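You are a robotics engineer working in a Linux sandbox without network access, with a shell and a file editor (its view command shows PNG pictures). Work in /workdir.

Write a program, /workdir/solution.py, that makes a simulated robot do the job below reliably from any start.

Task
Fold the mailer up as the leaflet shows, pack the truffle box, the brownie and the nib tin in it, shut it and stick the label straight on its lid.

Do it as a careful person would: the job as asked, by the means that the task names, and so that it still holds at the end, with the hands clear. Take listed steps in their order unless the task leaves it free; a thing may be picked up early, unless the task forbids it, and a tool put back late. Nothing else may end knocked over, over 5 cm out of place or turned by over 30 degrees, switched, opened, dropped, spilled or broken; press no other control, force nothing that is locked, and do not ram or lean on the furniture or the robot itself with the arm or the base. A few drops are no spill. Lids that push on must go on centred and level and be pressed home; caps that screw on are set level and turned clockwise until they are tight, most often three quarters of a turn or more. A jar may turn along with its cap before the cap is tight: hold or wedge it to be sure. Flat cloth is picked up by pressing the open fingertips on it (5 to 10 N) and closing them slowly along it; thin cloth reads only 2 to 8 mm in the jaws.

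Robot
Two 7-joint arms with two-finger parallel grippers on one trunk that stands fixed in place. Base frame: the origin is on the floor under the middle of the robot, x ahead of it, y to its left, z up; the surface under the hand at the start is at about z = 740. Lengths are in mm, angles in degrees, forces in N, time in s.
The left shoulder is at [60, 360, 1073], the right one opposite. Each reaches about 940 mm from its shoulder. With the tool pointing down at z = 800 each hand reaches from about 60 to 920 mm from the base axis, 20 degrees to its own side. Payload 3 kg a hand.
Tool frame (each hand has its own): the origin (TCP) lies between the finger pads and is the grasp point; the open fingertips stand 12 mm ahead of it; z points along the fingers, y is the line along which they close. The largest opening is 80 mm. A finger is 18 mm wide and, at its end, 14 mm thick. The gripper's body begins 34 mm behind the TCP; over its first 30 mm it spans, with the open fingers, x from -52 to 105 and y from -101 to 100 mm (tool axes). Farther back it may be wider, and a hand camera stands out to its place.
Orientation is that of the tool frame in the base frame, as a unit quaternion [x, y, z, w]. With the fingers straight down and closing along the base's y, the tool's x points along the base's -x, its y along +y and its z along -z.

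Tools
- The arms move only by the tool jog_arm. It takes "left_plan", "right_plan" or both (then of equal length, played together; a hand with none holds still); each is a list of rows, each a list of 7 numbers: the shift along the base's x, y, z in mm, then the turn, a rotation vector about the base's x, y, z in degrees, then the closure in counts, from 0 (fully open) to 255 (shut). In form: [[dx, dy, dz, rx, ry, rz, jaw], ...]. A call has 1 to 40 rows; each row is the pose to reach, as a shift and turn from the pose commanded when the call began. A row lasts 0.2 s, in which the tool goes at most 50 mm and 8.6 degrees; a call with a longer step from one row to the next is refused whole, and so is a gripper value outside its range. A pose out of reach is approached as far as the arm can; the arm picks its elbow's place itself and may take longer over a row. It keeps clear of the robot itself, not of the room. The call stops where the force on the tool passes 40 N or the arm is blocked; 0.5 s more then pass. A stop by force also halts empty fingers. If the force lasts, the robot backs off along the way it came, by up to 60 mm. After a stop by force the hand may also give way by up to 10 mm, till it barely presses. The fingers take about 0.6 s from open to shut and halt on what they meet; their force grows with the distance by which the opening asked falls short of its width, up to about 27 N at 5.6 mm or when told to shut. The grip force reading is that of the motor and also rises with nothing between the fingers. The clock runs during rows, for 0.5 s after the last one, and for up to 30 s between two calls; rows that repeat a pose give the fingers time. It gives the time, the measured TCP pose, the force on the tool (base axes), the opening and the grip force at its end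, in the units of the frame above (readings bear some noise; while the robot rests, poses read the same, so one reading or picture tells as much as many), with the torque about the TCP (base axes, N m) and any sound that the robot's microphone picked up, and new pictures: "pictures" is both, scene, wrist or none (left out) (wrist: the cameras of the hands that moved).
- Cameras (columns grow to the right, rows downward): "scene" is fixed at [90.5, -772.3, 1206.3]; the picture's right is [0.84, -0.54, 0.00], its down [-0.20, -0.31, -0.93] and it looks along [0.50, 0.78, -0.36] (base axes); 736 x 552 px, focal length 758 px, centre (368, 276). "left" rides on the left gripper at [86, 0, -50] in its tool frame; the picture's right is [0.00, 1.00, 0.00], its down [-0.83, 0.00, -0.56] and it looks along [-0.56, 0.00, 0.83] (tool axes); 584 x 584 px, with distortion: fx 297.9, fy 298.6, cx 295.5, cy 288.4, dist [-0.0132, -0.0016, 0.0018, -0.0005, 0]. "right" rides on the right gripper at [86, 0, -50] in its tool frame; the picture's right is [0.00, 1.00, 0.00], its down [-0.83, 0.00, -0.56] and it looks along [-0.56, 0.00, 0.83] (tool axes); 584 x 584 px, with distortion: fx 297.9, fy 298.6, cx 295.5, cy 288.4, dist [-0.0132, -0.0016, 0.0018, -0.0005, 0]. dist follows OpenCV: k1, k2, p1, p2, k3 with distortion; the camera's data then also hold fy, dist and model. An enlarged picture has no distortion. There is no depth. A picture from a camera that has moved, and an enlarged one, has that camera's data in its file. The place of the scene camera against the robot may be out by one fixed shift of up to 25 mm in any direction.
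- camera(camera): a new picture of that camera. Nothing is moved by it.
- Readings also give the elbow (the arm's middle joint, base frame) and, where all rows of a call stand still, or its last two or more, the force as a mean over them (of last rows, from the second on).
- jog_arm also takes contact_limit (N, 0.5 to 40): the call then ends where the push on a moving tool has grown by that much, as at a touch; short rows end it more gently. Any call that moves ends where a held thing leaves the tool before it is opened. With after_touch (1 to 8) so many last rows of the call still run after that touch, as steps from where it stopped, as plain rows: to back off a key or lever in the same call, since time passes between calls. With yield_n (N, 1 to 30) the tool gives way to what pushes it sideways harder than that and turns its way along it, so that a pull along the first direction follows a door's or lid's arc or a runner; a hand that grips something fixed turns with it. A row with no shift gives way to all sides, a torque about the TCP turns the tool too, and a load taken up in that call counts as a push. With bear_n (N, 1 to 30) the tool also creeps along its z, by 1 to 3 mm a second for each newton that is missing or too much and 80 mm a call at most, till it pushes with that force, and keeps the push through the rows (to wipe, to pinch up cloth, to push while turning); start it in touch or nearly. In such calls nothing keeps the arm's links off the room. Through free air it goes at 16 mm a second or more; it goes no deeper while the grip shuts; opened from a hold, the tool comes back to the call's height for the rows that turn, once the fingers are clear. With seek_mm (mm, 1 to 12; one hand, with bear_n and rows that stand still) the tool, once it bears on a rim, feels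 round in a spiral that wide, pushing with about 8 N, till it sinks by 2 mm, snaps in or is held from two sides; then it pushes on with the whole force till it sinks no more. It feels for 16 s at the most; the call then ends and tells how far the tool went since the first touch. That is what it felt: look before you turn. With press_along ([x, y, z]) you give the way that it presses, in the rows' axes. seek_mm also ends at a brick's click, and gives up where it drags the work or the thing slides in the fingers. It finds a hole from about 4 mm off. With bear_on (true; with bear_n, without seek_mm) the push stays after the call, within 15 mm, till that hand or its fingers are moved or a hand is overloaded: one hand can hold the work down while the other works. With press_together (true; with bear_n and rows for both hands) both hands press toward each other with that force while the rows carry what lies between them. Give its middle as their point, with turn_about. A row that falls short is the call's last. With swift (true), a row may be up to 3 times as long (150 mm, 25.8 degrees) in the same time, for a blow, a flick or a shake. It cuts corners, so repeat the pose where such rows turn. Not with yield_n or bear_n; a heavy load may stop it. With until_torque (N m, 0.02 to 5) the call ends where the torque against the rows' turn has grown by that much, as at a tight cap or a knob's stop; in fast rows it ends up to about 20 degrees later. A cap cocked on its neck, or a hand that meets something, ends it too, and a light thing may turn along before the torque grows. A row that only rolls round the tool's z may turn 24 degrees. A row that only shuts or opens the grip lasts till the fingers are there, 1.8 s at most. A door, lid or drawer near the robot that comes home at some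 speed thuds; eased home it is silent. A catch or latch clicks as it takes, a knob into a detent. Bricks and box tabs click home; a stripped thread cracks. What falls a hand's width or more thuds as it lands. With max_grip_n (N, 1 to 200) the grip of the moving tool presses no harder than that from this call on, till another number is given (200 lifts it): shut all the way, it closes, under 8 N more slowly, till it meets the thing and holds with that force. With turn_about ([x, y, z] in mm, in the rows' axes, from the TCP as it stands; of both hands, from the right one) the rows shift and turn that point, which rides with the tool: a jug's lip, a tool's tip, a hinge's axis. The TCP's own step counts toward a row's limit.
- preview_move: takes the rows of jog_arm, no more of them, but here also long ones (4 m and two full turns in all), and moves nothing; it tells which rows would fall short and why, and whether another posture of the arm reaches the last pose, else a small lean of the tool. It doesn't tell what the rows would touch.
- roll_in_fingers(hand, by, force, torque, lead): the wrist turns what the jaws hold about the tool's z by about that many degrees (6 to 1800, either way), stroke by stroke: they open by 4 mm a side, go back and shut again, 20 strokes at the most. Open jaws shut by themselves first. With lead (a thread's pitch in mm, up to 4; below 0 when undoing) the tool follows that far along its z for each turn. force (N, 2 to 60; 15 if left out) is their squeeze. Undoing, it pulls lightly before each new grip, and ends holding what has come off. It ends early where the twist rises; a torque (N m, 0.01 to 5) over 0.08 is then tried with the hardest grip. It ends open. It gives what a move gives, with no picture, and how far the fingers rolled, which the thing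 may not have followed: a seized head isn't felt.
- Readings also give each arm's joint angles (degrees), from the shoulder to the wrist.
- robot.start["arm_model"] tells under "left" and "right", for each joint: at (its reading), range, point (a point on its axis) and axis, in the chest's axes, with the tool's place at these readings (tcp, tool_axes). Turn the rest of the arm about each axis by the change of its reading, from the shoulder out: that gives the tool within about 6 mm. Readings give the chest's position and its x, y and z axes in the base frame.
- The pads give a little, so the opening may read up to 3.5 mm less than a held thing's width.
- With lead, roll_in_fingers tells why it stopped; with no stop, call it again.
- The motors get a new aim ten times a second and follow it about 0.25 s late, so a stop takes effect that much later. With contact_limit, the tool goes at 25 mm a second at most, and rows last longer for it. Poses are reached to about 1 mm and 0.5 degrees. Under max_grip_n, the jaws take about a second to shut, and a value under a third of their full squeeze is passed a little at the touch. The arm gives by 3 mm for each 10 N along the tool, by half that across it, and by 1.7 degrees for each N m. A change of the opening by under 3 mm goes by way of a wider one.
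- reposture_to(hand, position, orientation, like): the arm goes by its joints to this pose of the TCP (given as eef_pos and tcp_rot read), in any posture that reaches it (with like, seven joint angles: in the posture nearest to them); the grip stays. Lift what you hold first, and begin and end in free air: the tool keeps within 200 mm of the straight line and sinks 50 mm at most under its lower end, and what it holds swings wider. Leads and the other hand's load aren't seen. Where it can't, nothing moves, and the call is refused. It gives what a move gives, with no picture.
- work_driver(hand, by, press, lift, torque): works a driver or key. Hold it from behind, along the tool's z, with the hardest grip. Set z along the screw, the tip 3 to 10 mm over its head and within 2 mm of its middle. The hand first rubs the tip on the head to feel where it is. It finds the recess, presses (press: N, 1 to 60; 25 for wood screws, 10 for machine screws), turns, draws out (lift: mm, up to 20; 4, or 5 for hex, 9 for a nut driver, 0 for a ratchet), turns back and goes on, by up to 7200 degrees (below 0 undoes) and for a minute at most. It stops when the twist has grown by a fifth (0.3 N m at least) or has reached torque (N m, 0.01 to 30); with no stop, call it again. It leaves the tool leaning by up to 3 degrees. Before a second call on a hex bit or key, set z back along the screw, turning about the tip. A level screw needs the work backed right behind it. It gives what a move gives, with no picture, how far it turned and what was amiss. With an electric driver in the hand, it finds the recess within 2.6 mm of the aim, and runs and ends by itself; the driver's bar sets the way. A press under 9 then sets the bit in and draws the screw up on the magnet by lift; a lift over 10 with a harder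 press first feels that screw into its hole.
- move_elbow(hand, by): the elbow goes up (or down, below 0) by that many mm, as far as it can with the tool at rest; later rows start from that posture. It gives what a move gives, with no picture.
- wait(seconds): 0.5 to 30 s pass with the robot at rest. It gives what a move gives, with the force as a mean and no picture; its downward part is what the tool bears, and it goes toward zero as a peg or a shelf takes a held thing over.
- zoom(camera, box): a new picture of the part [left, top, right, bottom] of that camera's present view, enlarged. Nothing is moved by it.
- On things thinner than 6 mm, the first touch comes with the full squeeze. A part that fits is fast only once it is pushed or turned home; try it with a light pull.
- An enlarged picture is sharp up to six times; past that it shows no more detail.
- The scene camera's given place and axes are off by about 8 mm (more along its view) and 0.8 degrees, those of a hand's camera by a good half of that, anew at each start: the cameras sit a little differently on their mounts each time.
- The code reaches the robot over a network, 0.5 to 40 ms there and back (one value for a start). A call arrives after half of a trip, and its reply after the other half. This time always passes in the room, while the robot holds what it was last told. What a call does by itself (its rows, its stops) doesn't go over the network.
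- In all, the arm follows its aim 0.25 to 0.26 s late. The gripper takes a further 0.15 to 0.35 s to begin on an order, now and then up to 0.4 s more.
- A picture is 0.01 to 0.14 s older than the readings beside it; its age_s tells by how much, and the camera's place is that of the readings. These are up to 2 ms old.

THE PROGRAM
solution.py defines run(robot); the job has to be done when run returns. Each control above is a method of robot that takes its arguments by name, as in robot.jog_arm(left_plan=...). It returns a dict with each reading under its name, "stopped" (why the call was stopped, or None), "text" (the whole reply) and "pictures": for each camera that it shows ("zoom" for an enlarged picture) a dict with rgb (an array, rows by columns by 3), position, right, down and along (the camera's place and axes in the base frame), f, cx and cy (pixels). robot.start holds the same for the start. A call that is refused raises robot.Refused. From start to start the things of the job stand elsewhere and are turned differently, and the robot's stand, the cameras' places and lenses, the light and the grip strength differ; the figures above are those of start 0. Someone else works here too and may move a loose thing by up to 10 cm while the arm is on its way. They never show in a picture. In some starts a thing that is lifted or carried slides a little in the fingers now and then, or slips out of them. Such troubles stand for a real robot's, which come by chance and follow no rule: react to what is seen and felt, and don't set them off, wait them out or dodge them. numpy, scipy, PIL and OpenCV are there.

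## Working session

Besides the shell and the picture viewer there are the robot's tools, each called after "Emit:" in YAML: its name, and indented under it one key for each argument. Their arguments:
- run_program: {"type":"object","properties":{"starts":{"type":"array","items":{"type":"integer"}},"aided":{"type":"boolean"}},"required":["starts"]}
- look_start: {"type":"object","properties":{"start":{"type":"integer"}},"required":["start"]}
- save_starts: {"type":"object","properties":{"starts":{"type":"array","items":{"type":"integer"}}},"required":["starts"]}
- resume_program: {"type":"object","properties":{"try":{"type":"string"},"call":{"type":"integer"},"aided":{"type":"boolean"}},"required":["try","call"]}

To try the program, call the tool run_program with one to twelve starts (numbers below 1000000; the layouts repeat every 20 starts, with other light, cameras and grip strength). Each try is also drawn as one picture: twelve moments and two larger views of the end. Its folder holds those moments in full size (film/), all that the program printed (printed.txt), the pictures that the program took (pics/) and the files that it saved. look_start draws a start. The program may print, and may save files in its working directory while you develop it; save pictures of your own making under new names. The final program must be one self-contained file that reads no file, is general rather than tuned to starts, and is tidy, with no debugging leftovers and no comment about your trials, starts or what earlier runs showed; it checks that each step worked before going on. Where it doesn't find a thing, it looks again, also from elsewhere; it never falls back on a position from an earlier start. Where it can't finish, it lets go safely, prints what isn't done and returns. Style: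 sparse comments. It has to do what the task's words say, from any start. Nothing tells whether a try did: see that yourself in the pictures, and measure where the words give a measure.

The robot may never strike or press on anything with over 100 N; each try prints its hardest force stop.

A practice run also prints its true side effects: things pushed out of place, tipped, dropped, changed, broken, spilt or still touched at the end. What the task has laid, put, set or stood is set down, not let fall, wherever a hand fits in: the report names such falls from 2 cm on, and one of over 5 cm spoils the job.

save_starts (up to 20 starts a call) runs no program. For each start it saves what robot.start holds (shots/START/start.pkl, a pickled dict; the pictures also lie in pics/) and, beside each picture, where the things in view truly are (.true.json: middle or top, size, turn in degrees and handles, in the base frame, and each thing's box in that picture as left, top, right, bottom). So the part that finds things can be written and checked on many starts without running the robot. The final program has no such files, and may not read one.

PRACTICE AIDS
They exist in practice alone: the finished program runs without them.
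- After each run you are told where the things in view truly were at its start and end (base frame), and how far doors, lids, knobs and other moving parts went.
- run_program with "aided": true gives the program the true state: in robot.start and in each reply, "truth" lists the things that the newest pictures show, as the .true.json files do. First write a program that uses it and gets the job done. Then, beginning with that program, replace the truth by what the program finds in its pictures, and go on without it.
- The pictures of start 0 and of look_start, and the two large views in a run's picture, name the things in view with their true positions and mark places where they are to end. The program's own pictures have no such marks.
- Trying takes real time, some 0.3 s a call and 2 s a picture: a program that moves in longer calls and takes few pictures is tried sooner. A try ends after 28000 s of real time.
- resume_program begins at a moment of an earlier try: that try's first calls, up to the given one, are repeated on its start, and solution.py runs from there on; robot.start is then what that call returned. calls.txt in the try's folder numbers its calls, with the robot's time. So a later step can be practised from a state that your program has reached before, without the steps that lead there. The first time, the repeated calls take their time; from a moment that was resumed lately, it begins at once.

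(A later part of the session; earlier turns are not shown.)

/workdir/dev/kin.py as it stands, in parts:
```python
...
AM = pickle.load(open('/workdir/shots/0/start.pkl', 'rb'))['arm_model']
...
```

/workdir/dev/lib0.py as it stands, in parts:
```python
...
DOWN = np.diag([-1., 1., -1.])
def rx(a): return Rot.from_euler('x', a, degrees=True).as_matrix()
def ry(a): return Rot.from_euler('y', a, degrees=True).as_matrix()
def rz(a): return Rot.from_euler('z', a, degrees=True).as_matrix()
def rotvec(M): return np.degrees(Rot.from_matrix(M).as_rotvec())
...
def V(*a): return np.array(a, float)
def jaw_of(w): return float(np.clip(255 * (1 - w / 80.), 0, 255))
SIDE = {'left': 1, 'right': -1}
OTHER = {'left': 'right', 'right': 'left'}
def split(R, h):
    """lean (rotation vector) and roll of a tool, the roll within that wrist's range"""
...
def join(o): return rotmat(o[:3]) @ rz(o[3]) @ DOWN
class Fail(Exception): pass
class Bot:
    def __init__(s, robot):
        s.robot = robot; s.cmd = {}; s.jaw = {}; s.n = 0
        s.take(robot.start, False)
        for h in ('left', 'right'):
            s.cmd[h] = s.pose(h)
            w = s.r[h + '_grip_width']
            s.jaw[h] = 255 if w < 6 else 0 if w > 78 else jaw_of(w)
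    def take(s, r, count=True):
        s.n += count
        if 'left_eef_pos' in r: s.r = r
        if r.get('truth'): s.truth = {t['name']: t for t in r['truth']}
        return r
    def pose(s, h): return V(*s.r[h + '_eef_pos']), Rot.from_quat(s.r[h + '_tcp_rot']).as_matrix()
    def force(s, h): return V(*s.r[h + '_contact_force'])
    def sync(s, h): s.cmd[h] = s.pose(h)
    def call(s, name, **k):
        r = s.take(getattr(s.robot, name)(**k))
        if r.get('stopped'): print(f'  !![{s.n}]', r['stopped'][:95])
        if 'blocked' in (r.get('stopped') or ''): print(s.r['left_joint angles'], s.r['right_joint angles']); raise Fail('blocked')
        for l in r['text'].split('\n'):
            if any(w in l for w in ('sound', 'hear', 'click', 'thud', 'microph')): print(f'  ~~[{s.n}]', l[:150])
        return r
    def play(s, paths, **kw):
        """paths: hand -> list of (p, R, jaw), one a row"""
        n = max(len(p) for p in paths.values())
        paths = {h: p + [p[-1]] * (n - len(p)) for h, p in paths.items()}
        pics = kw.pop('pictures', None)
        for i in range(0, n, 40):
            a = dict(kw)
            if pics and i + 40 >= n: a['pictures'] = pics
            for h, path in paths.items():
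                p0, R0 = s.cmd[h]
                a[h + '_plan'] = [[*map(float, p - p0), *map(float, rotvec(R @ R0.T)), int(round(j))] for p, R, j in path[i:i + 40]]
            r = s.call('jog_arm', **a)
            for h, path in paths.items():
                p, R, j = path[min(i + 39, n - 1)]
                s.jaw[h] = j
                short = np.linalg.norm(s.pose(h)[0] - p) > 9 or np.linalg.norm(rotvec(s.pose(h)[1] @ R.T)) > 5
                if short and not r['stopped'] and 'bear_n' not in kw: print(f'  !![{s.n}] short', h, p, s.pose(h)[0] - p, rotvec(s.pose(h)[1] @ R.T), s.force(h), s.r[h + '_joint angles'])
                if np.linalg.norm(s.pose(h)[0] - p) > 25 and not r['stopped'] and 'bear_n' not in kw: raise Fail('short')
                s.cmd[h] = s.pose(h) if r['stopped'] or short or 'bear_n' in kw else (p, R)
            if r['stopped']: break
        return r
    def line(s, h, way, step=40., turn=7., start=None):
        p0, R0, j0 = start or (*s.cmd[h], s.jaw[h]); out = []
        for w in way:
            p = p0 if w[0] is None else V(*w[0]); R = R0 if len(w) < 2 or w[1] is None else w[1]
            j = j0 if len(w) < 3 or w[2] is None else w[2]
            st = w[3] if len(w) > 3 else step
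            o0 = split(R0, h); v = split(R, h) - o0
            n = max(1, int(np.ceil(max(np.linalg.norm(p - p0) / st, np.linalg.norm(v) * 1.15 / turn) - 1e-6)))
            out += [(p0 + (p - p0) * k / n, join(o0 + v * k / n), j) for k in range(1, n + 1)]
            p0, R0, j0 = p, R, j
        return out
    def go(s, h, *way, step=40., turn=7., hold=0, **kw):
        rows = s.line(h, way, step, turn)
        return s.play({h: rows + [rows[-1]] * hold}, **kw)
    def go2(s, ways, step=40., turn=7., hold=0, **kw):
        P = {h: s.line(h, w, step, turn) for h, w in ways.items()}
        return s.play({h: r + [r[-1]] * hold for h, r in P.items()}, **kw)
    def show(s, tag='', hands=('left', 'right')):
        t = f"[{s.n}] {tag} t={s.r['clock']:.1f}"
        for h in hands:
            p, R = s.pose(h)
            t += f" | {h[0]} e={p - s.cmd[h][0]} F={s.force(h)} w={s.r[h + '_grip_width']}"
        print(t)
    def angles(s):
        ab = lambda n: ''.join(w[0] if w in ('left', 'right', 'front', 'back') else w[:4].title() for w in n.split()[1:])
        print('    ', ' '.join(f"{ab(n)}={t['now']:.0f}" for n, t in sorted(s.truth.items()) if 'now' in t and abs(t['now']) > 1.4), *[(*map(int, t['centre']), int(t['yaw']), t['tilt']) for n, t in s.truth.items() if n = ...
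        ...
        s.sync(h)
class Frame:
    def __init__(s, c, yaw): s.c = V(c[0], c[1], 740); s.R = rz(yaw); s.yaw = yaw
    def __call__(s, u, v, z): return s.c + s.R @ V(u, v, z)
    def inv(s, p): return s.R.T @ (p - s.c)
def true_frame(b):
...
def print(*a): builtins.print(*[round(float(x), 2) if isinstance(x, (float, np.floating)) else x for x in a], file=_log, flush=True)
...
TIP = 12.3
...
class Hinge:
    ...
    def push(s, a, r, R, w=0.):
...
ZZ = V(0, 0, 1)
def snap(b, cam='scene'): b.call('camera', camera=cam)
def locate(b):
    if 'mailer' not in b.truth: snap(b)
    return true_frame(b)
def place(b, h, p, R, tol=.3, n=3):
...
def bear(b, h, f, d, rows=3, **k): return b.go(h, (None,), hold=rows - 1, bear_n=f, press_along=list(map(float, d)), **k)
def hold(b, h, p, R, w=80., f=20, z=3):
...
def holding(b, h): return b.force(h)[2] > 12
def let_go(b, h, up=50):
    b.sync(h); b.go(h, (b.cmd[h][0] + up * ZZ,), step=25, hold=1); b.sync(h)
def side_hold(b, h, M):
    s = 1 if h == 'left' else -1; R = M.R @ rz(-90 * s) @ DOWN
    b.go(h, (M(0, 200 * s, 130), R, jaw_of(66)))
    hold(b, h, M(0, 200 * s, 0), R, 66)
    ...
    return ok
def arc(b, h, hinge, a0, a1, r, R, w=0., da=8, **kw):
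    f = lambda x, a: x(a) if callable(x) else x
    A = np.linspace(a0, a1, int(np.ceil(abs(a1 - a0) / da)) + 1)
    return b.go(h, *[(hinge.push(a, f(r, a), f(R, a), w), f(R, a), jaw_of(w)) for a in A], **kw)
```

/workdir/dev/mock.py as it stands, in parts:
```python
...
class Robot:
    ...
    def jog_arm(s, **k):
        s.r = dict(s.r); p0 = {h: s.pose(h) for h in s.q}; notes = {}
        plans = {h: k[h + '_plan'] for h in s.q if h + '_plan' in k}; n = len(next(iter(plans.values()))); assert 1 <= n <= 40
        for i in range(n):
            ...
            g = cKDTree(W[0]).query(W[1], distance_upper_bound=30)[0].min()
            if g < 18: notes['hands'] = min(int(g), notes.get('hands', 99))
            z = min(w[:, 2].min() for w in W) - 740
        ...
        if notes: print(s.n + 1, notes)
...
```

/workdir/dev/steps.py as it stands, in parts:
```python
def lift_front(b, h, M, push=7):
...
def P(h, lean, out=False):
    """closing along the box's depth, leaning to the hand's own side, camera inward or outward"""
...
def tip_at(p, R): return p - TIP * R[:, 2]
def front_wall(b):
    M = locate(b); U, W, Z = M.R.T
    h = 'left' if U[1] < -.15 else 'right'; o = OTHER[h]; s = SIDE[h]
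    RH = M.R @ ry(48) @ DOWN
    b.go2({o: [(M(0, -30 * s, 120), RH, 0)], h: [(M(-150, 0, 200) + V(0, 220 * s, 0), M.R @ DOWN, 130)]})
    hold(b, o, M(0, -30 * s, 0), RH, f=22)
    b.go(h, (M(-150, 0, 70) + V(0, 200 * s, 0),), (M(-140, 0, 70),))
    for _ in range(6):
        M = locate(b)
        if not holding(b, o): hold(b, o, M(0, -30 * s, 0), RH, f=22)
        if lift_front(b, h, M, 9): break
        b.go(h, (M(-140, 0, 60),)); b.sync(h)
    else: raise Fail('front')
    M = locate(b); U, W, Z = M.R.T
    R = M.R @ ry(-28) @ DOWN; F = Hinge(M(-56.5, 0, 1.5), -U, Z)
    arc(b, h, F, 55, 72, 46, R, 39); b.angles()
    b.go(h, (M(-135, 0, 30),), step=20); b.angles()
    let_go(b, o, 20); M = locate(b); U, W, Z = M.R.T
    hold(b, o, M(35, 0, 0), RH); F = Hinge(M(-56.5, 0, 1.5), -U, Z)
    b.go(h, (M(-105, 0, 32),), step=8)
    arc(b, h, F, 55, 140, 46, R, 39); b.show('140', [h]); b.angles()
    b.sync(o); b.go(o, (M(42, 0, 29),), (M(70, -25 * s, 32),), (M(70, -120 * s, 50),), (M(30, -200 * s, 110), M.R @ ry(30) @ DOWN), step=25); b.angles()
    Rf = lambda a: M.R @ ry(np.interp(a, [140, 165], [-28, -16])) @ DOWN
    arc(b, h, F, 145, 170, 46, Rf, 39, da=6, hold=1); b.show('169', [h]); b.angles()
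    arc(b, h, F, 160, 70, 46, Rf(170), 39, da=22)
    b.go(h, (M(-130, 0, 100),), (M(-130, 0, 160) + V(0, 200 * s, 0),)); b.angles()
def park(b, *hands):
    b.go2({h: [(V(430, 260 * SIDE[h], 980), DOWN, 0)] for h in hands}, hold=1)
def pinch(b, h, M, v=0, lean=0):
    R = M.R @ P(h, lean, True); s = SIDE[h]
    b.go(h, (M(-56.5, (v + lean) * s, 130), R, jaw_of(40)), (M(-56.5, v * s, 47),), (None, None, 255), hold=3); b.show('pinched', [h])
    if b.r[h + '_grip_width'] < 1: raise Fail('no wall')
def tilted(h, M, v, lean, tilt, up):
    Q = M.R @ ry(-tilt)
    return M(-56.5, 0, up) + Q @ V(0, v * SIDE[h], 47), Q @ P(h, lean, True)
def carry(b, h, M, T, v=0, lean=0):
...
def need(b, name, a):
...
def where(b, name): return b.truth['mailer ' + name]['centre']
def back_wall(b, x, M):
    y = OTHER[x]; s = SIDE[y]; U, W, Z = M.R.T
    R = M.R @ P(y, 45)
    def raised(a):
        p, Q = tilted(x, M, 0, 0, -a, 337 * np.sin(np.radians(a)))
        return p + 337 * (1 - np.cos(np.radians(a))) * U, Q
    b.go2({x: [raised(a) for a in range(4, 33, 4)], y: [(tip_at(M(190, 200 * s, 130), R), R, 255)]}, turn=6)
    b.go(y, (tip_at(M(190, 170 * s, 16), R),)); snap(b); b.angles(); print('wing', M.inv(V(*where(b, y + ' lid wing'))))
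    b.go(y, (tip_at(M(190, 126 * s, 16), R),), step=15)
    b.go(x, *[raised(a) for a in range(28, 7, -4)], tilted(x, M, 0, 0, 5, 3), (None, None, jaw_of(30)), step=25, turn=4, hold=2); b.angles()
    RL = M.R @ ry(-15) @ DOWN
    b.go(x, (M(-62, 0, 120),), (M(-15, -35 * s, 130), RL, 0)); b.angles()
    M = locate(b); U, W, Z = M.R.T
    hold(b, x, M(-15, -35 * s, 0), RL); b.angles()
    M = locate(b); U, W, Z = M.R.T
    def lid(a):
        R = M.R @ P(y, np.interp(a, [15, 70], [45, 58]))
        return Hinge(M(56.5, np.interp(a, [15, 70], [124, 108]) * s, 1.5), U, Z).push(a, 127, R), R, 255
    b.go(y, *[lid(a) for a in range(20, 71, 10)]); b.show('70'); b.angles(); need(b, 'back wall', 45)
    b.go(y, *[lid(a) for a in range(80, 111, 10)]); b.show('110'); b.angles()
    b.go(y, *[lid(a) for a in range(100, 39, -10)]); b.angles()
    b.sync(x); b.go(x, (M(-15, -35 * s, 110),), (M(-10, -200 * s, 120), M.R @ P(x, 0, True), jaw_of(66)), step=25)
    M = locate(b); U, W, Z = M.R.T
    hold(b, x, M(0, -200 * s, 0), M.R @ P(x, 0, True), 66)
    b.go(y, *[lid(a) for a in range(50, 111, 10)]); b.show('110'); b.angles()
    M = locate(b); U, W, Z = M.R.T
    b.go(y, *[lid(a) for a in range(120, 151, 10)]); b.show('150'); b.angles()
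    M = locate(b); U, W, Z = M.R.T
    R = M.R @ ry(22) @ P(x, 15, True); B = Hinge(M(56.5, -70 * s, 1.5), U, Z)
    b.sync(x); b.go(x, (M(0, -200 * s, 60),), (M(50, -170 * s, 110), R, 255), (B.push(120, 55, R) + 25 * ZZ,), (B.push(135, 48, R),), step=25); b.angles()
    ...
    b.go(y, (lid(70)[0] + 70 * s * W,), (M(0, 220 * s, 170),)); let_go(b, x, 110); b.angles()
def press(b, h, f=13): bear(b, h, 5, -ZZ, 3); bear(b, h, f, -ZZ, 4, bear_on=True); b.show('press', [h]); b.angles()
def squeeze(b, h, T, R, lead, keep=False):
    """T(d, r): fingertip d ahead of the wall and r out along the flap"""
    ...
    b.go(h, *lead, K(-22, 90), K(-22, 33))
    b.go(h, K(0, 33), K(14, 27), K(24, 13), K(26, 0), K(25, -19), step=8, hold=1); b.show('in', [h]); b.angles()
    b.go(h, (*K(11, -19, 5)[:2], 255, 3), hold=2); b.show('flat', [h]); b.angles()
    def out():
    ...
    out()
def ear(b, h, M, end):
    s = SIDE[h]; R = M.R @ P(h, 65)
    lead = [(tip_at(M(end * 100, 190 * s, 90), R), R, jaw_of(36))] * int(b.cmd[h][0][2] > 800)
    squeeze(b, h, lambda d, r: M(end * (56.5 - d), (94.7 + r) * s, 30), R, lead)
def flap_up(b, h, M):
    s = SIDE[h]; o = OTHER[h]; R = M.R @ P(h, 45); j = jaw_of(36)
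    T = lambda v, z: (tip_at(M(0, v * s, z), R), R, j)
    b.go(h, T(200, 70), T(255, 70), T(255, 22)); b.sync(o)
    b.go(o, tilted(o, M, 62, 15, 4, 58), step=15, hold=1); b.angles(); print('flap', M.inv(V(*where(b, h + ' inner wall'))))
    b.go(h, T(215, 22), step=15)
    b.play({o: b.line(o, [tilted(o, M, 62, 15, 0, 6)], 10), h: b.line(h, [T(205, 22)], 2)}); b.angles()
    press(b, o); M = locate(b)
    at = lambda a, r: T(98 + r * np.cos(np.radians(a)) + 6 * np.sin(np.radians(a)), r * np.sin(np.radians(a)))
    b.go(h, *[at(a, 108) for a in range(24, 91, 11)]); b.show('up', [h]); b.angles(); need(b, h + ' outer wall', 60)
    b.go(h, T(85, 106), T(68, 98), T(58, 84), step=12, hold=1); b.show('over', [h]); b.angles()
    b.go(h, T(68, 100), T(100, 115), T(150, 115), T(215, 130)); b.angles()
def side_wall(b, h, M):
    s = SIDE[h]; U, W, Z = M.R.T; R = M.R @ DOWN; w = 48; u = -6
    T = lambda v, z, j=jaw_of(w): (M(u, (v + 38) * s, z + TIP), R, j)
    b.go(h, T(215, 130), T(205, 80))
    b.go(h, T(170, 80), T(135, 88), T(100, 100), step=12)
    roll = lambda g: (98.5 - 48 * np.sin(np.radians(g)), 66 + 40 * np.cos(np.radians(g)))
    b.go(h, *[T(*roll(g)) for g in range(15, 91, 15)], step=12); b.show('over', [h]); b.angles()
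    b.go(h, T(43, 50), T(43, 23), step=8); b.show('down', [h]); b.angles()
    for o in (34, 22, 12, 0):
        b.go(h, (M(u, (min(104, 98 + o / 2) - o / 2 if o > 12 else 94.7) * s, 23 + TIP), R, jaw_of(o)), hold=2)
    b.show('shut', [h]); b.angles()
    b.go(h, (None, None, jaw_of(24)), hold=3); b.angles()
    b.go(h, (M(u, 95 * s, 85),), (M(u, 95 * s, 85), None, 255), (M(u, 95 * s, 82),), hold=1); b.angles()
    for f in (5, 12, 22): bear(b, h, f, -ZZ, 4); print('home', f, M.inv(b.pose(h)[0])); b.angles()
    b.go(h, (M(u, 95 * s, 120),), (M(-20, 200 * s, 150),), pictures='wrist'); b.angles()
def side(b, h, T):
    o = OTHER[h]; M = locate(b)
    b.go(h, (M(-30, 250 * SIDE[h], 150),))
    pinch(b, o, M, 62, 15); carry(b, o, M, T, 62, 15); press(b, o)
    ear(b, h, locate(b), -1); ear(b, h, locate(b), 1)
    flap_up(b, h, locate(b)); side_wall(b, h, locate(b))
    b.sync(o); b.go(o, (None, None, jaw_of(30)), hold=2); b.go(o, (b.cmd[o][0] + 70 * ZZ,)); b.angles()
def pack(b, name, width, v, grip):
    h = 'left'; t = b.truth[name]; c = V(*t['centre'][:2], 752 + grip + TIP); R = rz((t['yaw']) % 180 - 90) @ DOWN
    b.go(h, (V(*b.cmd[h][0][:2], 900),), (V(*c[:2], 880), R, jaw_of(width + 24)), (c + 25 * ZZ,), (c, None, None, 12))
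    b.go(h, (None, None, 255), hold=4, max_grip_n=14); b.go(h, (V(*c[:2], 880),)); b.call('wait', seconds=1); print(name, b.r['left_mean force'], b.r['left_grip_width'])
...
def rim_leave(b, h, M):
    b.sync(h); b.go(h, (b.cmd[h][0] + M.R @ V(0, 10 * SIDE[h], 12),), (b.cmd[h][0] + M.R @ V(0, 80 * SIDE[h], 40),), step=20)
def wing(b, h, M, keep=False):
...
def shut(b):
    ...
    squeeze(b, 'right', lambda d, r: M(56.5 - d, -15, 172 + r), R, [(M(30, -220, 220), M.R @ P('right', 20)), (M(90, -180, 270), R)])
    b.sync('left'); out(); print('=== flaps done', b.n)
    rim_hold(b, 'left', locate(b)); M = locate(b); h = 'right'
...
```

View /tmp/plan.png

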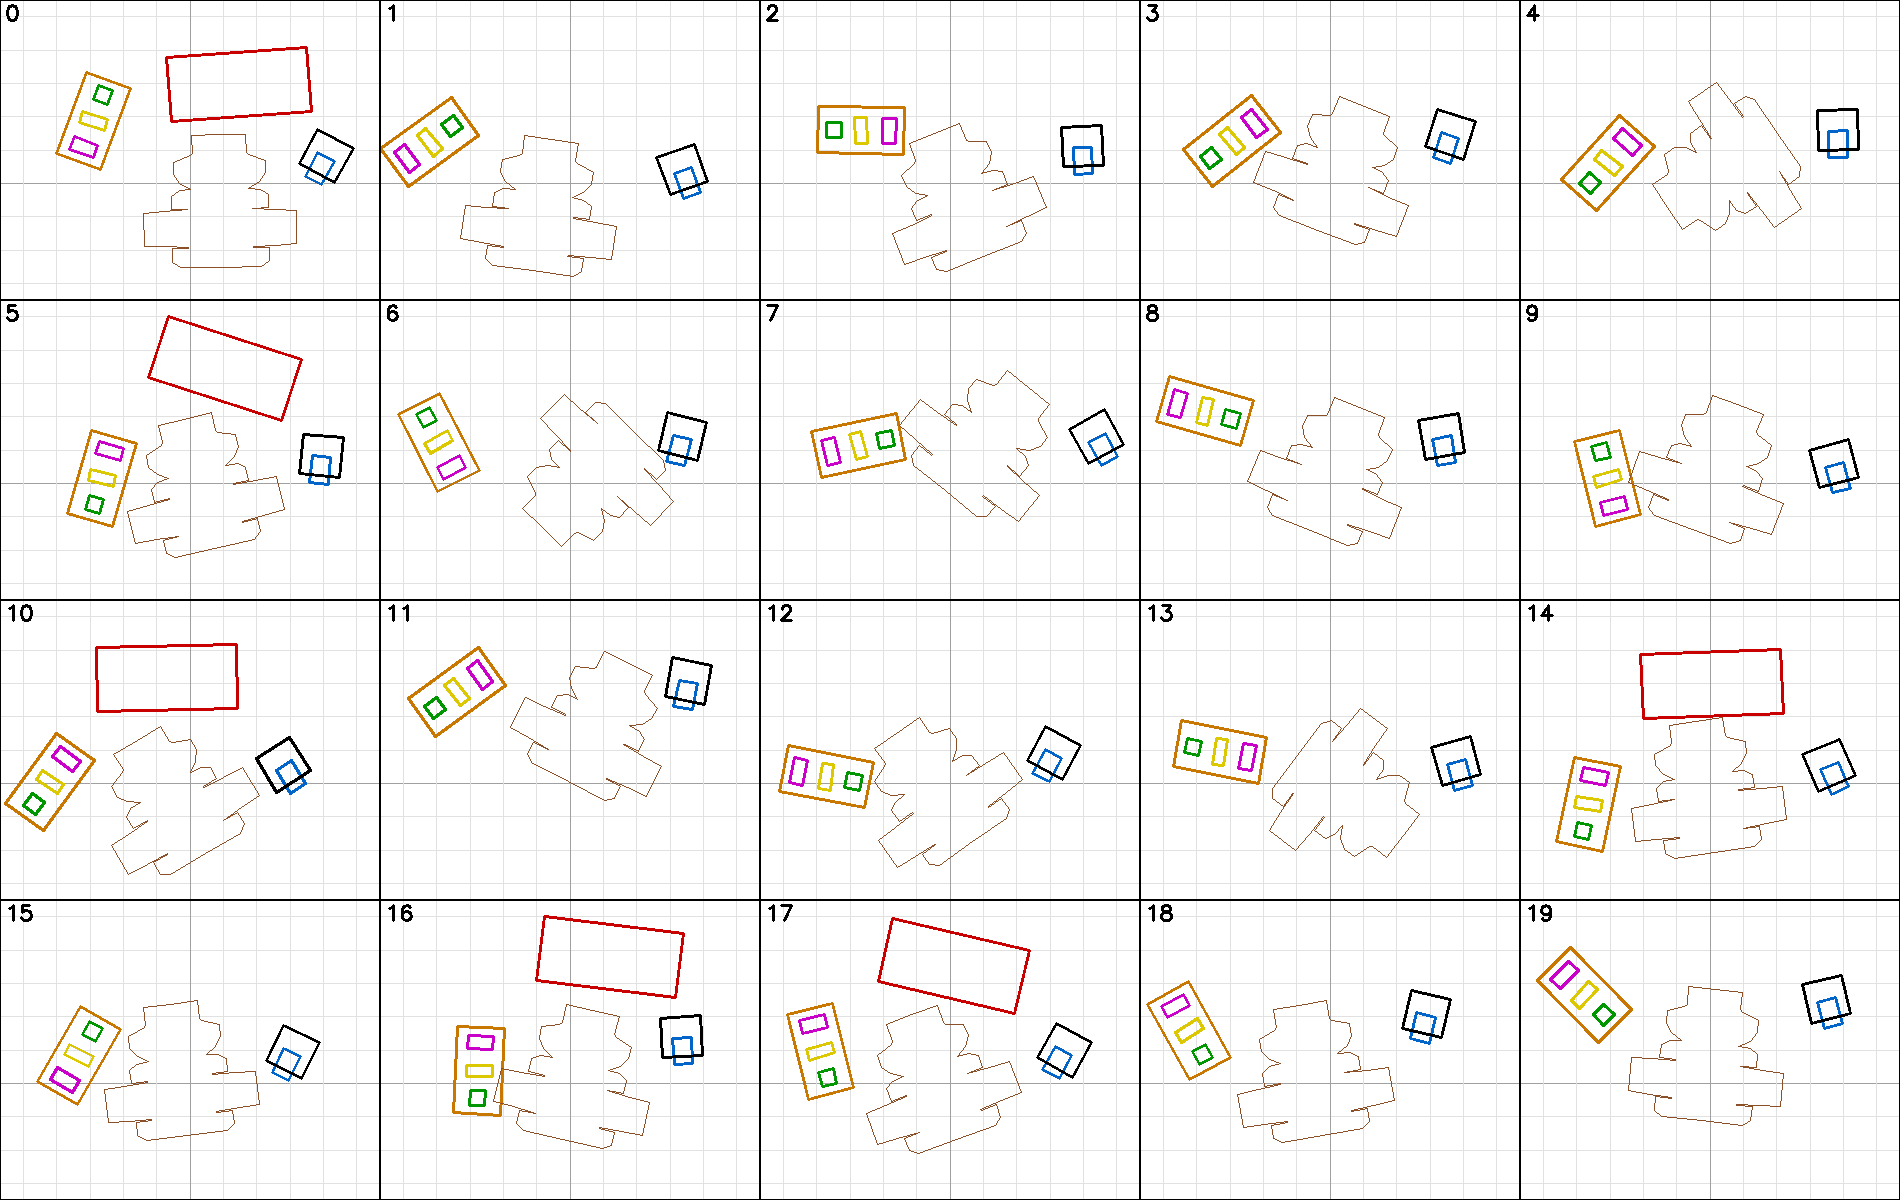

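```bash
cd /workdir/dev; cp lib0.py lib0_old.py; cp steps.py steps_034.py
python3 - <<'E'
s=open('lib0.py').read()
a=s.index('class Bot:'); b=s.index('    def line(s')
s=s[:a]+'''class Bot:
    def __init__(s, robot):
        s.robot = robot; s.cmd = {}; s.jaw = {}; s.n = 0; s.truth = {}; s.said = {}; s.clicks = 0
        s.pressing = set(); s.seen = {h: 1 for h in SIDE}
        s.take(robot.start, False)
        for h in SIDE:
            s.cmd[h] = s.pose(h)
            w = s.r[h + '_grip_width']
            s.jaw[h] = 255 if w < 10 else 0 if w > 78 else jaw_of(w)
    def take(s, r, count=True):
        s.n += count
        if 'left_eef_pos' in r: s.r = r
        if r.get('truth'): s.fresh = {t['name'] for t in r['truth']}; s.truth.update({t['name']: t for t in r['truth']})
        return r
    def pose(s, h): return V(*s.r[h + '_eef_pos']), Rot.from_quat(s.r[h + '_tcp_rot']).as_matrix()
    def force(s, h): return V(*s.r[h + '_contact_force'])
    def width(s, h): return s.r[h + '_grip_width']
    def sync(s, h): s.cmd[h] = s.pose(h)[0], s.cmd[h][1]
    def call(s, name, **k):
        r = s.take(getattr(s.robot, name)(**k))
        if r.get('stopped'): print(f'  !![{s.n}]', r['stopped'][:95])
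        if 'blocked' in (r.get('stopped') or ''): print(s.r['left_joint angles'], s.r['right_joint angles']); raise Fail('blocked')
        for l in r['text'].split('\\n'):
            if 'heard' in l: print(f'  ~~[{s.n}]', l[:150]); s.clicks += l.count('click')
        for h in s.pressing: s.cmd[h] = s.pose(h)[0] - V(0, 0, .42 * s.force(h)[2]), s.cmd[h][1]
        return r
    def play(s, paths, **kw):
        """paths: hand -> list of (p, R, jaw), one a row"""
        n = max(len(p) for p in paths.values())
        paths = {h: p + [p[-1]] * (n - len(p)) for h, p in paths.items()}
        pics = kw.pop('pictures', None)
        for i in range(0, n, 40):
            a = dict(kw)
            if pics and i + 40 >= n: a['pictures'] = pics
            for h, path in paths.items():
                p0, R0 = s.cmd[h]; s.pressing.discard(h)
                a[h + '_plan'] = [[*map(float, p - p0), *map(float, rotvec(R @ R0.T)), int(round(j))] for p, R, j in path[i:i + 40]]
            r = s.call('jog_arm', **a)
            if r['stopped']: s.pressing.clear()
            for h, path in paths.items():
                p, R, s.jaw[h] = path[min(i + 39, n - 1)]; q, Q = s.pose(h); f = s.force(h)
                if r['stopped']: s.cmd[h] = q, Q; s.seen[h] = 1
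                elif 'bear_n' in kw:
                    s.cmd[h] = q - V(0, 0, .42 * f[2] * (f[2] > 2)), R; s.seen[h] = 0
                    if kw.get('bear_on'): s.pressing.add(h)
                else:
                    s.cmd[h] = p, R; off = np.linalg.norm(q - p)
                    if off > 9 or np.linalg.norm(rotvec(Q @ R.T)) > 5:
                        print(f'  !![{s.n}] short', h, p, q - p, rotvec(Q @ R.T), f, s.r[h + '_joint angles'])
                        if off > 25: raise Fail('short')
                        if np.linalg.norm(f) < 4: s.cmd[h] = q, Q; s.seen[h] = 1
                    elif np.linalg.norm(f) < 2.5 and s.seen[h] < 4 and q[2] > 790 and s.free(h):
                        s.seen[h] += 1; s.cmd[h] = p + (q - p) / s.seen[h], R
            if r['stopped']: break
        return r
    def free(s, h): return s.jaw[h] < 250 or not 1 < s.width(h) < 12
'''+s[b:]
a=s.index('    def angles(s)'); b=s.index('class Frame')
s=s[:a]+'''    def angles(s, tag=''):
        ab = lambda n: ''.join(w[0] if w in ('left', 'right', 'front', 'back') else w[:3].title() for w in n.split()[1:])
        now = {ab(n): t['now'] for n, t in sorted(s.truth.items()) if 'now' in t}
        out = [f'{k}={a:g}' for k, a in now.items() if abs(a - s.said.get(k, 0)) > (.25 if 'Inn' in k and a > 80 or 'Top' in k and a > 60 else 1.9)]
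        for o in out: s.said[o.split('=')[0]] = float(o.split('=')[1])
        t = s.truth.get('mailer'); m = t and V(*t['centre'], t['yaw'] + 90, t['tilt'])
        if t and np.abs(m - s.said.get('m', 0)).max() > 1.5: out.append(str(m.astype(int))); s.said['m'] = m
        if out or tag: print('    ', tag, *out)
'''+s[b:]
s=s.replace("""            t += f" | {h[0]} e={p - s.cmd[h][0]} F={s.force(h)} w={s.r[h + '_grip_width']}"
        print(t)""","""            t += f" {h[0]} e={p - s.cmd[h][0]} F={s.force(h)} w={s.r[h + '_grip_width']}"
        s.angles(t)""")
s=s.replace("""def snap(b, cam='scene'): b.call('camera', camera=cam)
def locate(b):
    if 'mailer' not in b.truth: snap(b)
    return true_frame(b)""","""def snap(b, cam='scene', tag=''):
    r = b.call('camera', camera=cam)
    if 'pictures' in r and not hasattr(b.robot, 'q'):
        pickle.dump(dict(pic=r['pictures'][cam], cam=cam, r={k: v for k, v in b.r.items() if k not in ('pictures', 'truth', 'arm_model')}, truth=b.truth), open(f'v{b.n:03d}_{cam}_{tag}.pkl', 'wb'))
def locate(b, *cams, tag=''):
    for c in cams: snap(b, c, tag)
    if 'mailer' not in b.fresh: snap(b)
    return true_frame(b)""")
s=s.replace("""    b.sync(h); b.go(h, (b.cmd[h][0] + up * ZZ,), step=25, hold=1); b.sync(h)""","""    b.go(h, (b.pose(h)[0] + up * ZZ,), step=25, hold=1)""")
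s=s[:s.index('def side_hold')]+s[s.index('def arc('):]
open('lib0.py','w').write(s)

s=open('steps.py').read()
a=s.index('def front_wall'); b=s.index('def park')
s=s[:a]+'''def front_wall(b):
    M = locate(b); U, W, Z = M.R.T
    h = 'left' if M(-250, 0, 0)[1] < 0 else 'right'; o = OTHER[h]; s = SIDE[h]
    RH = M.R @ ry(48) @ DOWN
    b.go2({o: [(M(0, -30 * s, 120), RH, 0)], h: [(M(-150, 0, 200) + V(0, 220 * s, 0), M.R @ DOWN, 130)]})
    M = locate(b, o, h, tag='flat')
    hold(b, o, M(0, -30 * s, 0), RH, f=22)
    b.go(h, (M(-150, 0, 70) + V(0, 200 * s, 0),), (M(-140, 0, 70),))
    for _ in range(6):
        M = locate(b, h, tag='edge')
        if not holding(b, o): hold(b, o, M(0, -30 * s, 0), RH, f=22)
        if lift_front(b, h, M, 9): break
        b.go(h, (M(-140, 0, 60),))
    else: raise Fail('front')
    M = locate(b, o, tag='lifted'); U, W, Z = M.R.T
    R = M.R @ ry(-28) @ DOWN; F = Hinge(M(-56.5, 0, 1.5), -U, Z)
    arc(b, h, F, 55, 72, 46, R, 39); b.angles()
    b.go(h, (M(-135, 0, 30),), step=20); b.angles()
    let_go(b, o, 40); M = locate(b, o, tag='half'); U, W, Z = M.R.T
    hold(b, o, M(35, 0, 0), RH); F = Hinge(M(-56.5, 0, 1.5), -U, Z)
    b.go(h, (M(-105, 0, 32),), step=8)
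    arc(b, h, F, 55, 146, 46, R, 39); b.show('146', [h])
    arc(b, h, F, 135, 70, 46, R, 39, da=22)
    b.go(h, (M(-130, 0, 100),), (M(-130, 0, 160) + V(0, 200 * s, 0),)); let_go(b, o, 100); b.angles()
'''+s[b:]
a=s.index('def pinch'); b=s.index('def tilted')
s=s[:a]+'''def pinch(b, h, M, v=0, lean=0):
    s = SIDE[h]
    b.go(h, (M(-60, (v + lean) * s, 130), M.R @ P(h, lean, True), jaw_of(44))); M = locate(b, h, tag='pinch')
    b.go(h, (M(-60, (v + lean / 2) * s, 90), M.R @ P(h, lean, True)), (M(-59, v * s, 47),), (M(-56.5, v * s, 47), None, 255), hold=3); b.show('pinched', [h])
    if b.width(h) < 1: raise Fail('no wall')
    return M
'''+s[b:]
a=s.index('def back_wall'); b=s.index('def press')
s=s[:a]+'''def back_wall(b, x, M):
    y = OTHER[x]; s = SIDE[y]; U, W, Z = M.R.T
    R = M.R @ P(y, 68)
    def raised(a):
        p, Q = tilted(x, M, 0, 0, -a * .8, 337 * np.sin(np.radians(a)))
        return p + 337 * (1 - np.cos(np.radians(a))) * U, Q
    b.go2({x: [raised(a) for a in range(4, 41, 4)], y: [(tip_at(M(150, 260 * s, 170), R), R, 255)]}, turn=6)
    b.go(y, (tip_at(M(185, 160 * s, 110), R),), (tip_at(M(185, 155 * s, 36), R),), step=25); snap(b); b.angles(); print('wing', M.inv(V(*where(b, y + ' lid wing'))))
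    b.go(y, (tip_at(M(185, 103 * s, 36), R),), step=15); b.show('under', [y])
    b.go(x, *[raised(a) for a in range(36, 7, -4)], tilted(x, M, 0, 0, 2, 3), (None, None, jaw_of(30)), step=25, turn=4, hold=2); b.angles()
    RL = M.R @ ry(-15) @ DOWN
    b.go(x, (M(-62, 0, 120),), (M(-15, -35 * s, 130), RL, 0)); b.angles()
    M = locate(b, x, tag='ramp'); U, W, Z = M.R.T
    hold(b, x, M(-15, -35 * s, 0), RL)
    M = locate(b); U, W, Z = M.R.T
    def lid(a):
        R = M.R @ P(y, np.interp(a, [70, 110], [68, 62]))
        return Hinge(M(56.5, np.interp(a, [70, 110], [103, 106]) * s, 1.5), U, Z).push(a, np.interp(a, [20, 50], [130, 122]), R), R, 255
    b.go(y, *[lid(a) for a in range(30, 71, 10)]); b.show('70', [y]); need(b, 'back wall', 45)
    b.go(y, *[lid(a) for a in range(80, 111, 10)]); b.show('110', [y])
    b.go(y, *[lid(a) for a in range(100, 39, -10)]); b.angles()
    b.go(x, (M(-15, -35 * s, 110),), (M(-10, -200 * s, 120), M.R @ P(x, 0, True), jaw_of(66)), step=25)
    M = locate(b, x, tag='lidup'); U, W, Z = M.R.T
    hold(b, x, M(0, -200 * s, 0), M.R @ P(x, 0, True), 66)
    b.go(y, *[lid(a) for a in range(50, 131, 10)]); b.show('130', [y])
    b.go(y, *[lid(a) for a in (140, 148, 156)], hold=1); b.show('156', [y])
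    b.go(y, *[lid(a) for a in range(145, 64, -10)]); b.angles()
    b.go(y, (lid(65)[0] + 70 * s * W,), (M(0, 250 * s, 170),)); let_go(b, x, 110); b.angles()
'''+s[b:]
a=s.index('def ear('); b=s.index('def pack')
s=s[:a]+'''def ear(b, h, M, end):
    s = SIDE[h]; R = M.R @ P(h, 65); u = 56.5 + 5 * (end > 0)
    lead = [(tip_at(M(end * 100, 190 * s, 90), R), R, jaw_of(36))] * int(b.cmd[h][0][2] > 810)
    squeeze(b, h, lambda d, r: M(end * (u - d), (94.7 + r) * s, 30), R, lead)
def flap_up(b, h, M):
    s = SIDE[h]; o = OTHER[h]; R = M.R @ P(h, 45)
    T = lambda v, z: (tip_at(M(-20, v * s, z), R), R, 255)
    b.go(h, T(200, 70), T(245, 70)); locate(b, h, o, tag='ears'); b.go(h, T(245, 20))
    b.go(o, tilted(o, M, 62, 15, 10, 70), step=15, hold=1); b.angles(); print('flap', M.inv(V(*where(b, h + ' inner wall'))))
    b.go(h, T(213, 20), step=15)
    b.play({o: b.line(o, [tilted(o, M, 62, 15, 0, 4)], 10), h: b.line(h, [T(205, 20)], 2)}); b.angles()
    press(b, o); M = locate(b)
    at = lambda a: T(98 + 108 * np.cos(np.radians(a)) + 6 * np.sin(np.radians(a)), 108 * np.sin(np.radians(a)))
    b.go(h, *[at(a) for a in range(22, 83, 10)]); b.show('up', [h]); need(b, h + ' outer wall', 60)
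    b.go(h, at(65), at(48), T(215, 75), T(225, 130)); b.angles()
def side_wall(b, h, M):
    s = SIDE[h]; U, W, Z = M.R.T; R = M.R @ DOWN; w = 48; u = -6
    T = lambda v, z, j=jaw_of(w): (M(u, (v + 38) * s, z + TIP), R, j)
    b.go(h, T(220, 130)); locate(b, h, tag='flap'); b.go(h, T(212, 62))
    b.go(h, T(195, 64), T(165, 86), T(135, 98), T(100, 102), step=12); b.angles('vertical')
    roll = lambda g: (98.5 - 48 * np.sin(np.radians(g)), 66 + 40 * np.cos(np.radians(g)))
    b.go(h, *[T(*roll(g)) for g in range(15, 91, 15)], step=12); b.show('over', [h])
    b.go(h, T(43, 50), T(43, 23), step=8); b.show('down', [h]); need(b, h + ' inner wall', 20)
    seat(b, h, M)
def seat(b, h, M):
    s = SIDE[h]; R = M.R @ DOWN; u = -6; n = b.clicks
    K = lambda o, z=23: (M(u, min(max(99.7, 97 + o / 4), 104) * s - s * max(o, 10) / 2, z + TIP), R, jaw_of(o))
    done = lambda: b.clicks >= n + 2
    for o in (34, 22, 17, 14, 11, 8):
        b.go(h, K(o), hold=3); b.show(f'o{o}', [h])
        if done(): break
    for k in range(3):
        if done(): break
        b.go(h, K(8, 27), hold=1); b.go(h, K(15, 27), hold=3); b.show('eased', [h])
        b.go(h, K(15, 21)); bear(b, h, 7, -ZZ, 4); b.show(f'top {M.inv(b.pose(h)[0])}', [h])
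        for o in (12, 9, 6):
            if done(): break
            b.go(h, (None, None, jaw_of(o)), hold=3); b.show(f'p{o}', [h])
    b.go(h, K(16), hold=2); bear(b, h, 8, -ZZ, 4); b.show(f'top {M.inv(b.pose(h)[0])}', [h]); bear(b, h, 18, -ZZ, 4); b.show(f'top {M.inv(b.pose(h)[0])}', [h])
    b.go(h, K(16, 40), K(16, 120), (M(-20, 200 * s, 150),), step=25); b.angles(); locate(b, h, tag='rolled')
    if not done() and not hasattr(b.robot, 'q'): raise Fail('tabs')
def side(b, h, T):
    o = OTHER[h]; M = locate(b)
    b.go(h, (M(-30, 250 * SIDE[h], 150),))
    M = pinch(b, o, M, 62, 15); carry(b, o, M, T, 62, 15); press(b, o)
    ear(b, h, locate(b, o, tag='held'), -1); ear(b, h, locate(b), 1)
    flap_up(b, h, locate(b)); side_wall(b, h, locate(b))
    b.go(o, (b.pose(o)[0], None, jaw_of(30)), hold=2); b.go(o, (b.cmd[o][0] + 80 * ZZ,)); b.angles()
'''+s[b:]
s=s.replace("b.show('in', [h]); b.angles()","b.show('in', [h])").replace("b.show('flat', [h]); b.angles()","b.show('flat', [h])").replace("b.show('press', [h]); b.angles()","b.show('press', [h])")
s=s.replace("b.sync(h); b.go(h, (b.cmd[h][0] + M.R @ V(0, 10 * SIDE[h], 12),), (b.cmd[h][0] + M.R @ V(0, 80 * SIDE[h], 40),), step=20)","p = b.pose(h)[0]; b.go(h, (p + M.R @ V(0, 10 * SIDE[h], 12),), (p + M.R @ V(0, 80 * SIDE[h], 40),), step=20)").replace("b.sync('left'); out()","out()")
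s=s.replace("""    b.go(h, (V(*b.cmd[h][0][:2], 900),), (V(*c[:2], 880), R, jaw_of(width + 24)), (c + 25 * ZZ,), (c, None, None, 12))""","""    b.go(h, (V(*b.cmd[h][0][:2], 900),), (V(*c[:2], 880), R, jaw_of(width + 24))); snap(b, h, 'goods'); b.go(h, (c + 25 * ZZ,), (c, None, None, 12))""")
open('steps.py','w').write(s)
E
cat > e6.py <<'E'
def label(b):
    h = 'right'; t = b.truth['label']; L = Frame(t['centre'], t['yaw'] + 90)
    b.go(h, (V(*b.cmd[h][0][:2], 930),), (L(0, 0, 190), L.R @ DOWN)); snap(b, h, 'feeder')
    R = L.R @ rx(60) @ DOWN; grip = V(-32, -21, 76)
    b.go(h, (L(-60, -120, 150), L.R @ rx(30) @ DOWN), (L(-32, -70, 92), R, jaw_of(24)), (L(-32, -45, 80),))
    b.go(h, (L(*grip),), step=5); b.go(h, (None, None, 255), hold=4); b.show('shut', [h])
    b.go(h, (L(-110, -21, 85),), step=6); b.go(h, (L(-130, -20, 150),)); snap(b, h, 'label'); print(b.truth['label'])
    M = locate(b); R = M.R @ rx(60) @ DOWN; T = lambda z, dv=0: (M(-32, -20 - 28 + 7 + dv, 64 + z), R)
    b.go(h, T(70), T(32)); snap(b, h, 'label'); snap(b, 'left', 'label'); print('label', M.inv(V(*b.truth['label']['centre'])), b.truth['label'])
    for z in (25, 22, 19.5):
        b.go(h, T(z), step=2, hold=2); b.show(f'z{z}', [h]); print(M.inv(V(*b.truth['label']['centre'])), b.truth['label']['tilt'])
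    snap(b, h, 'label'); print('=== label down', b.n)
    b.go(h, (b.cmd[h][0] + R @ V(0, 0, 0) + V(0, 0, 3), None, jaw_of(7)), hold=3); snap(b, h, 'label')
    b.go(h, (b.cmd[h][0] + M.R @ V(0, -40, 4),), step=3); b.show('out', [h]); snap(b, h, 'label'); print(M.inv(V(*b.truth['label']['centre'])), b.truth['label'])
    b.go(h, (b.cmd[h][0] + 60 * ZZ,)); snap(b, h, 'label'); print(M.inv(V(*b.truth['label']['centre'])), b.truth['label'])
def survey(b):
    R = ry(34) @ DOWN
    b.go2({'left': [(V(520, 330, 1060), R, 0)], 'right': [(V(440, -90, 1080), R, 0)]}); locate(b, 'left', 'right', tag='survey')
    b.go2({'right': [(V(520, -330, 1060), R, 0)], 'left': [(V(440, 90, 1080), R, 0)]}); locate(b, 'left', 'right', tag='survey')
    b.go2({h: [(V(480, 200 * s, 950), rz(-70 * s) @ ry(10) @ DOWN, 0)] for h, s in SIDE.items()}); locate(b, 'left', 'right', tag='survey')
def run(robot):
    b = Bot(robot)
    try:
        survey(b); front_wall(b); park(b, 'left', 'right')
        print('=== front done', b.n)
        M = pinch(b, 'right', locate(b)); carry(b, 'right', M, Frame((470, -30), 0))
        back_wall(b, 'right', locate(b))
        print('=== walls done', b.n); need(b, 'back wall', 66)
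        side(b, 'left', Frame((480, -40), 0)); print('=== left done', b.n)
        side(b, 'right', Frame((480, 20), 0)); print('=== right done', b.n)
        park(b, 'right'); locate(b, 'left', 'right', tag='box')
        pack(b, 'brownie', 34, 3, 7); pack(b, 'truffle box', 40, 49, 19); pack(b, 'nib tin', 45, -45, 10); print('=== packed', b.n)
        shut(b); print('=== shut', b.n); need(b, 'lid', 80); label(b)
    except Fail as e: print('FAIL', e)
E
cat lib0.py steps.py e6.py > ../solution.py; python3 mock.py 19 18; python3 -c "
import kin
print(kin.AM['left']['range']); print(kin.AM['left']['point']); print(kin.AM['left']['at'])"
```

```text
--- start 19
37 {'hands': 10}
38 {'hands': 12}
104 {'hands': 17}
105 {'hands': 4}
106 {'hands': 10}
107 {'hands': 14}
108 {'hands': 15}
109 {'hands': 16}
110 {'hands': 17}
111 {'hands': 17}
112 {'hands': 17}
113 {'hands': 16}
114 {'hands': 16}
115 {'hands': 16}
116 {'hands': 16}
117 {'hands': 16}
118 {'hands': 16}
120 {'hands': 16}
121 {'hands': 16}
122 {'hands': 16}
123 {'hands': 16}
124 {'hands': 16}
125 {'hands': 16}
127 {'hands': 16}
128 {'hands': 16}
129 {'hands': 16}
130 {'hands': 16}
131 {'hands': 16}
132 {'hands': 16}
133 {'hands': 15}
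134 {'hands': 15}
135 {'hands': 15}
173 {'hands': 17}
174 {'hands': 4}
175 {'hands': 10}
176 {'hands': 14}
177 {'hands': 15}
178 {'hands': 16}
179 {'hands': 17}
180 {'hands': 17}
181 {'hands': 17}
182 {'hands': 16}
183 {'hands': 16}
184 {'hands': 16}
185 {'hands': 16}
186 {'hands': 16}
187 {'hands': 16}
189 {'hands': 16}
190 {'hands': 16}
191 {'hands': 16}
192 {'hands': 16}
193 {'hands': 16}
194 {'hands': 16}
196 {'hands': 16}
197 {'hands': 16}
198 {'hands': 16}
199 {'hands': 16}
200 {'hands': 16}
201 {'hands': 16}
202 {'hands': 15}
203 {'hands': 15}
204 {'hands': 15}
302 calls 452 s ['=== front done 41', '=== walls done 70', '=== left done 139', '=== right done 208', '=== packed 238', '=== flaps done 265', '=== shut 281', '=== label down 296']
--- start 18
10 {'l reach': '26 [310. 236. 940.] [ 24. -38.   3. 173.   3.  43.  35.]'}
17 {'l reach': '39 [310. 221. 842.] [ 27. -12.   2. 173.   2.  15.  38.]'}
37 {'hands': 10}
38 {'hands': 12}
39 {'l reach': '73 [330. 219. 900.] [ 14. -28.   9. 173. -68.  11.  99.]'}
104 {'hands': 17}
105 {'hands': 4}
106 {'hands': 10}
107 {'hands': 14}
108 {'hands': 15}
109 {'hands': 16}
110 {'hands': 17}
111 {'hands': 17}
112 {'hands': 17}
113 {'hands': 16}
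114 {'hands': 16}
115 {'hands': 16}
116 {'hands': 16}
117 {'hands': 16}
118 {'hands': 16}
120 {'hands': 16}
121 {'hands': 16}
122 {'hands': 16}
123 {'hands': 16}
124 {'hands': 16}
125 {'hands': 16}
127 {'hands': 16}
128 {'hands': 16}
129 {'hands': 16}
130 {'hands': 16}
131 {'hands': 16}
132 {'hands': 16}
133 {'hands': 15}
134 {'hands': 15}
135 {'hands': 15}
173 {'hands': 17}
174 {'hands': 4}
175 {'hands': 10}
176 {'hands': 14}
177 {'hands': 15}
178 {'hands': 16}
179 {'hands': 17}
180 {'hands': 17}
181 {'hands': 17}
182 {'hands': 16}
183 {'hands': 16}
184 {'hands': 16}
185 {'hands': 16}
186 {'hands': 16}
187 {'hands': 16}
189 {'hands': 16}
190 {'hands': 16}
191 {'hands': 16}
192 {'hands': 16}
193 {'hands': 16}
194 {'hands': 16}
196 {'hands': 16}
197 {'hands': 16}
198 {'hands': 16}
199 {'hands': 16}
200 {'hands': 16}
201 {'hands': 16}
202 {'hands': 15}
203 {'hands': 15}
204 {'hands': 15}
302 calls 453 s ['=== front done 41', '=== walls done 70', '=== left done 139', '=== right done 208', '=== packed 238', '=== flaps done 265', '=== shut 281', '=== label down 296']
[[-164.0, 164.0], [-99.0, 99.0], [-164.0, 164.0], [6.0, 174.0], [-164.0, 164.0], [-33.0, 179.0], [-209.0, 119.0]]
[[60.0, 360.0, 0.0], [60.0, 360.0, 0.0], [-12.6, 363.5, 307.5], [67.1, 353.9, 326.5], [413.9, 316.2, 145.9], [413.9, 316.2, 145.9], [501.4, 307.1, 38.9]]
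[2.79, -13.3, 4.0, 142.76, 1.19, 50.5, 5.95]
```

```bash
cd /workdir/dev; python3 - <<'E'
s=open('steps.py').read()
s=s.replace("h: [(M(-150, 0, 200) + V(0, 220 * s, 0), M.R @ DOWN, 130)]})","h: [(M(-155, 0, 130), M.R @ DOWN, 130)]})")
s=s.replace("b.go(h, (M(-150, 0, 70) + V(0, 200 * s, 0),), (M(-140, 0, 70),))","b.go(h, (M(-140, 0, 70),))")
s=s.replace("arc(b, h, F, 55, 146, 46, R, 39); b.show('146', [h])","arc(b, h, F, 55, 142, 46, R, 39); b.show('142', [h])")
s=s.replace("b.go(h, (M(-130, 0, 100),), (M(-130, 0, 160) + V(0, 200 * s, 0),)); let_go(b, o, 100); b.angles()","b.go(h, (M(-140, 0, 130), M.R @ DOWN)); let_go(b, o, 100); b.angles()")
s=s.replace("62, 15","66, 18")
open('steps.py','w').write(s)
s=open('mock.py').read()
s=s.replace("if g < 18:","if g < 12:")
open('mock.py','w').write(s)
E
cat lib0.py steps.py e6.py > ../solution.py; python3 mock.py 19 18
```

```text
--- start 19
37 {'hands': 11}
105 {'hands': 10}
174 {'hands': 10}
302 calls 450 s ['=== front done 41', '=== walls done 70', '=== left done 139', '=== right done 208', '=== packed 238', '=== flaps done 265', '=== shut 281', '=== label down 296']
--- start 18
37 {'hands': 11}
105 {'hands': 10}
174 {'hands': 10}
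302 calls 451 s ['=== front done 41', '=== walls done 70', '=== left done 139', '=== right done 208', '=== packed 238', '=== flaps done 265', '=== shut 281', '=== label down 296']
```

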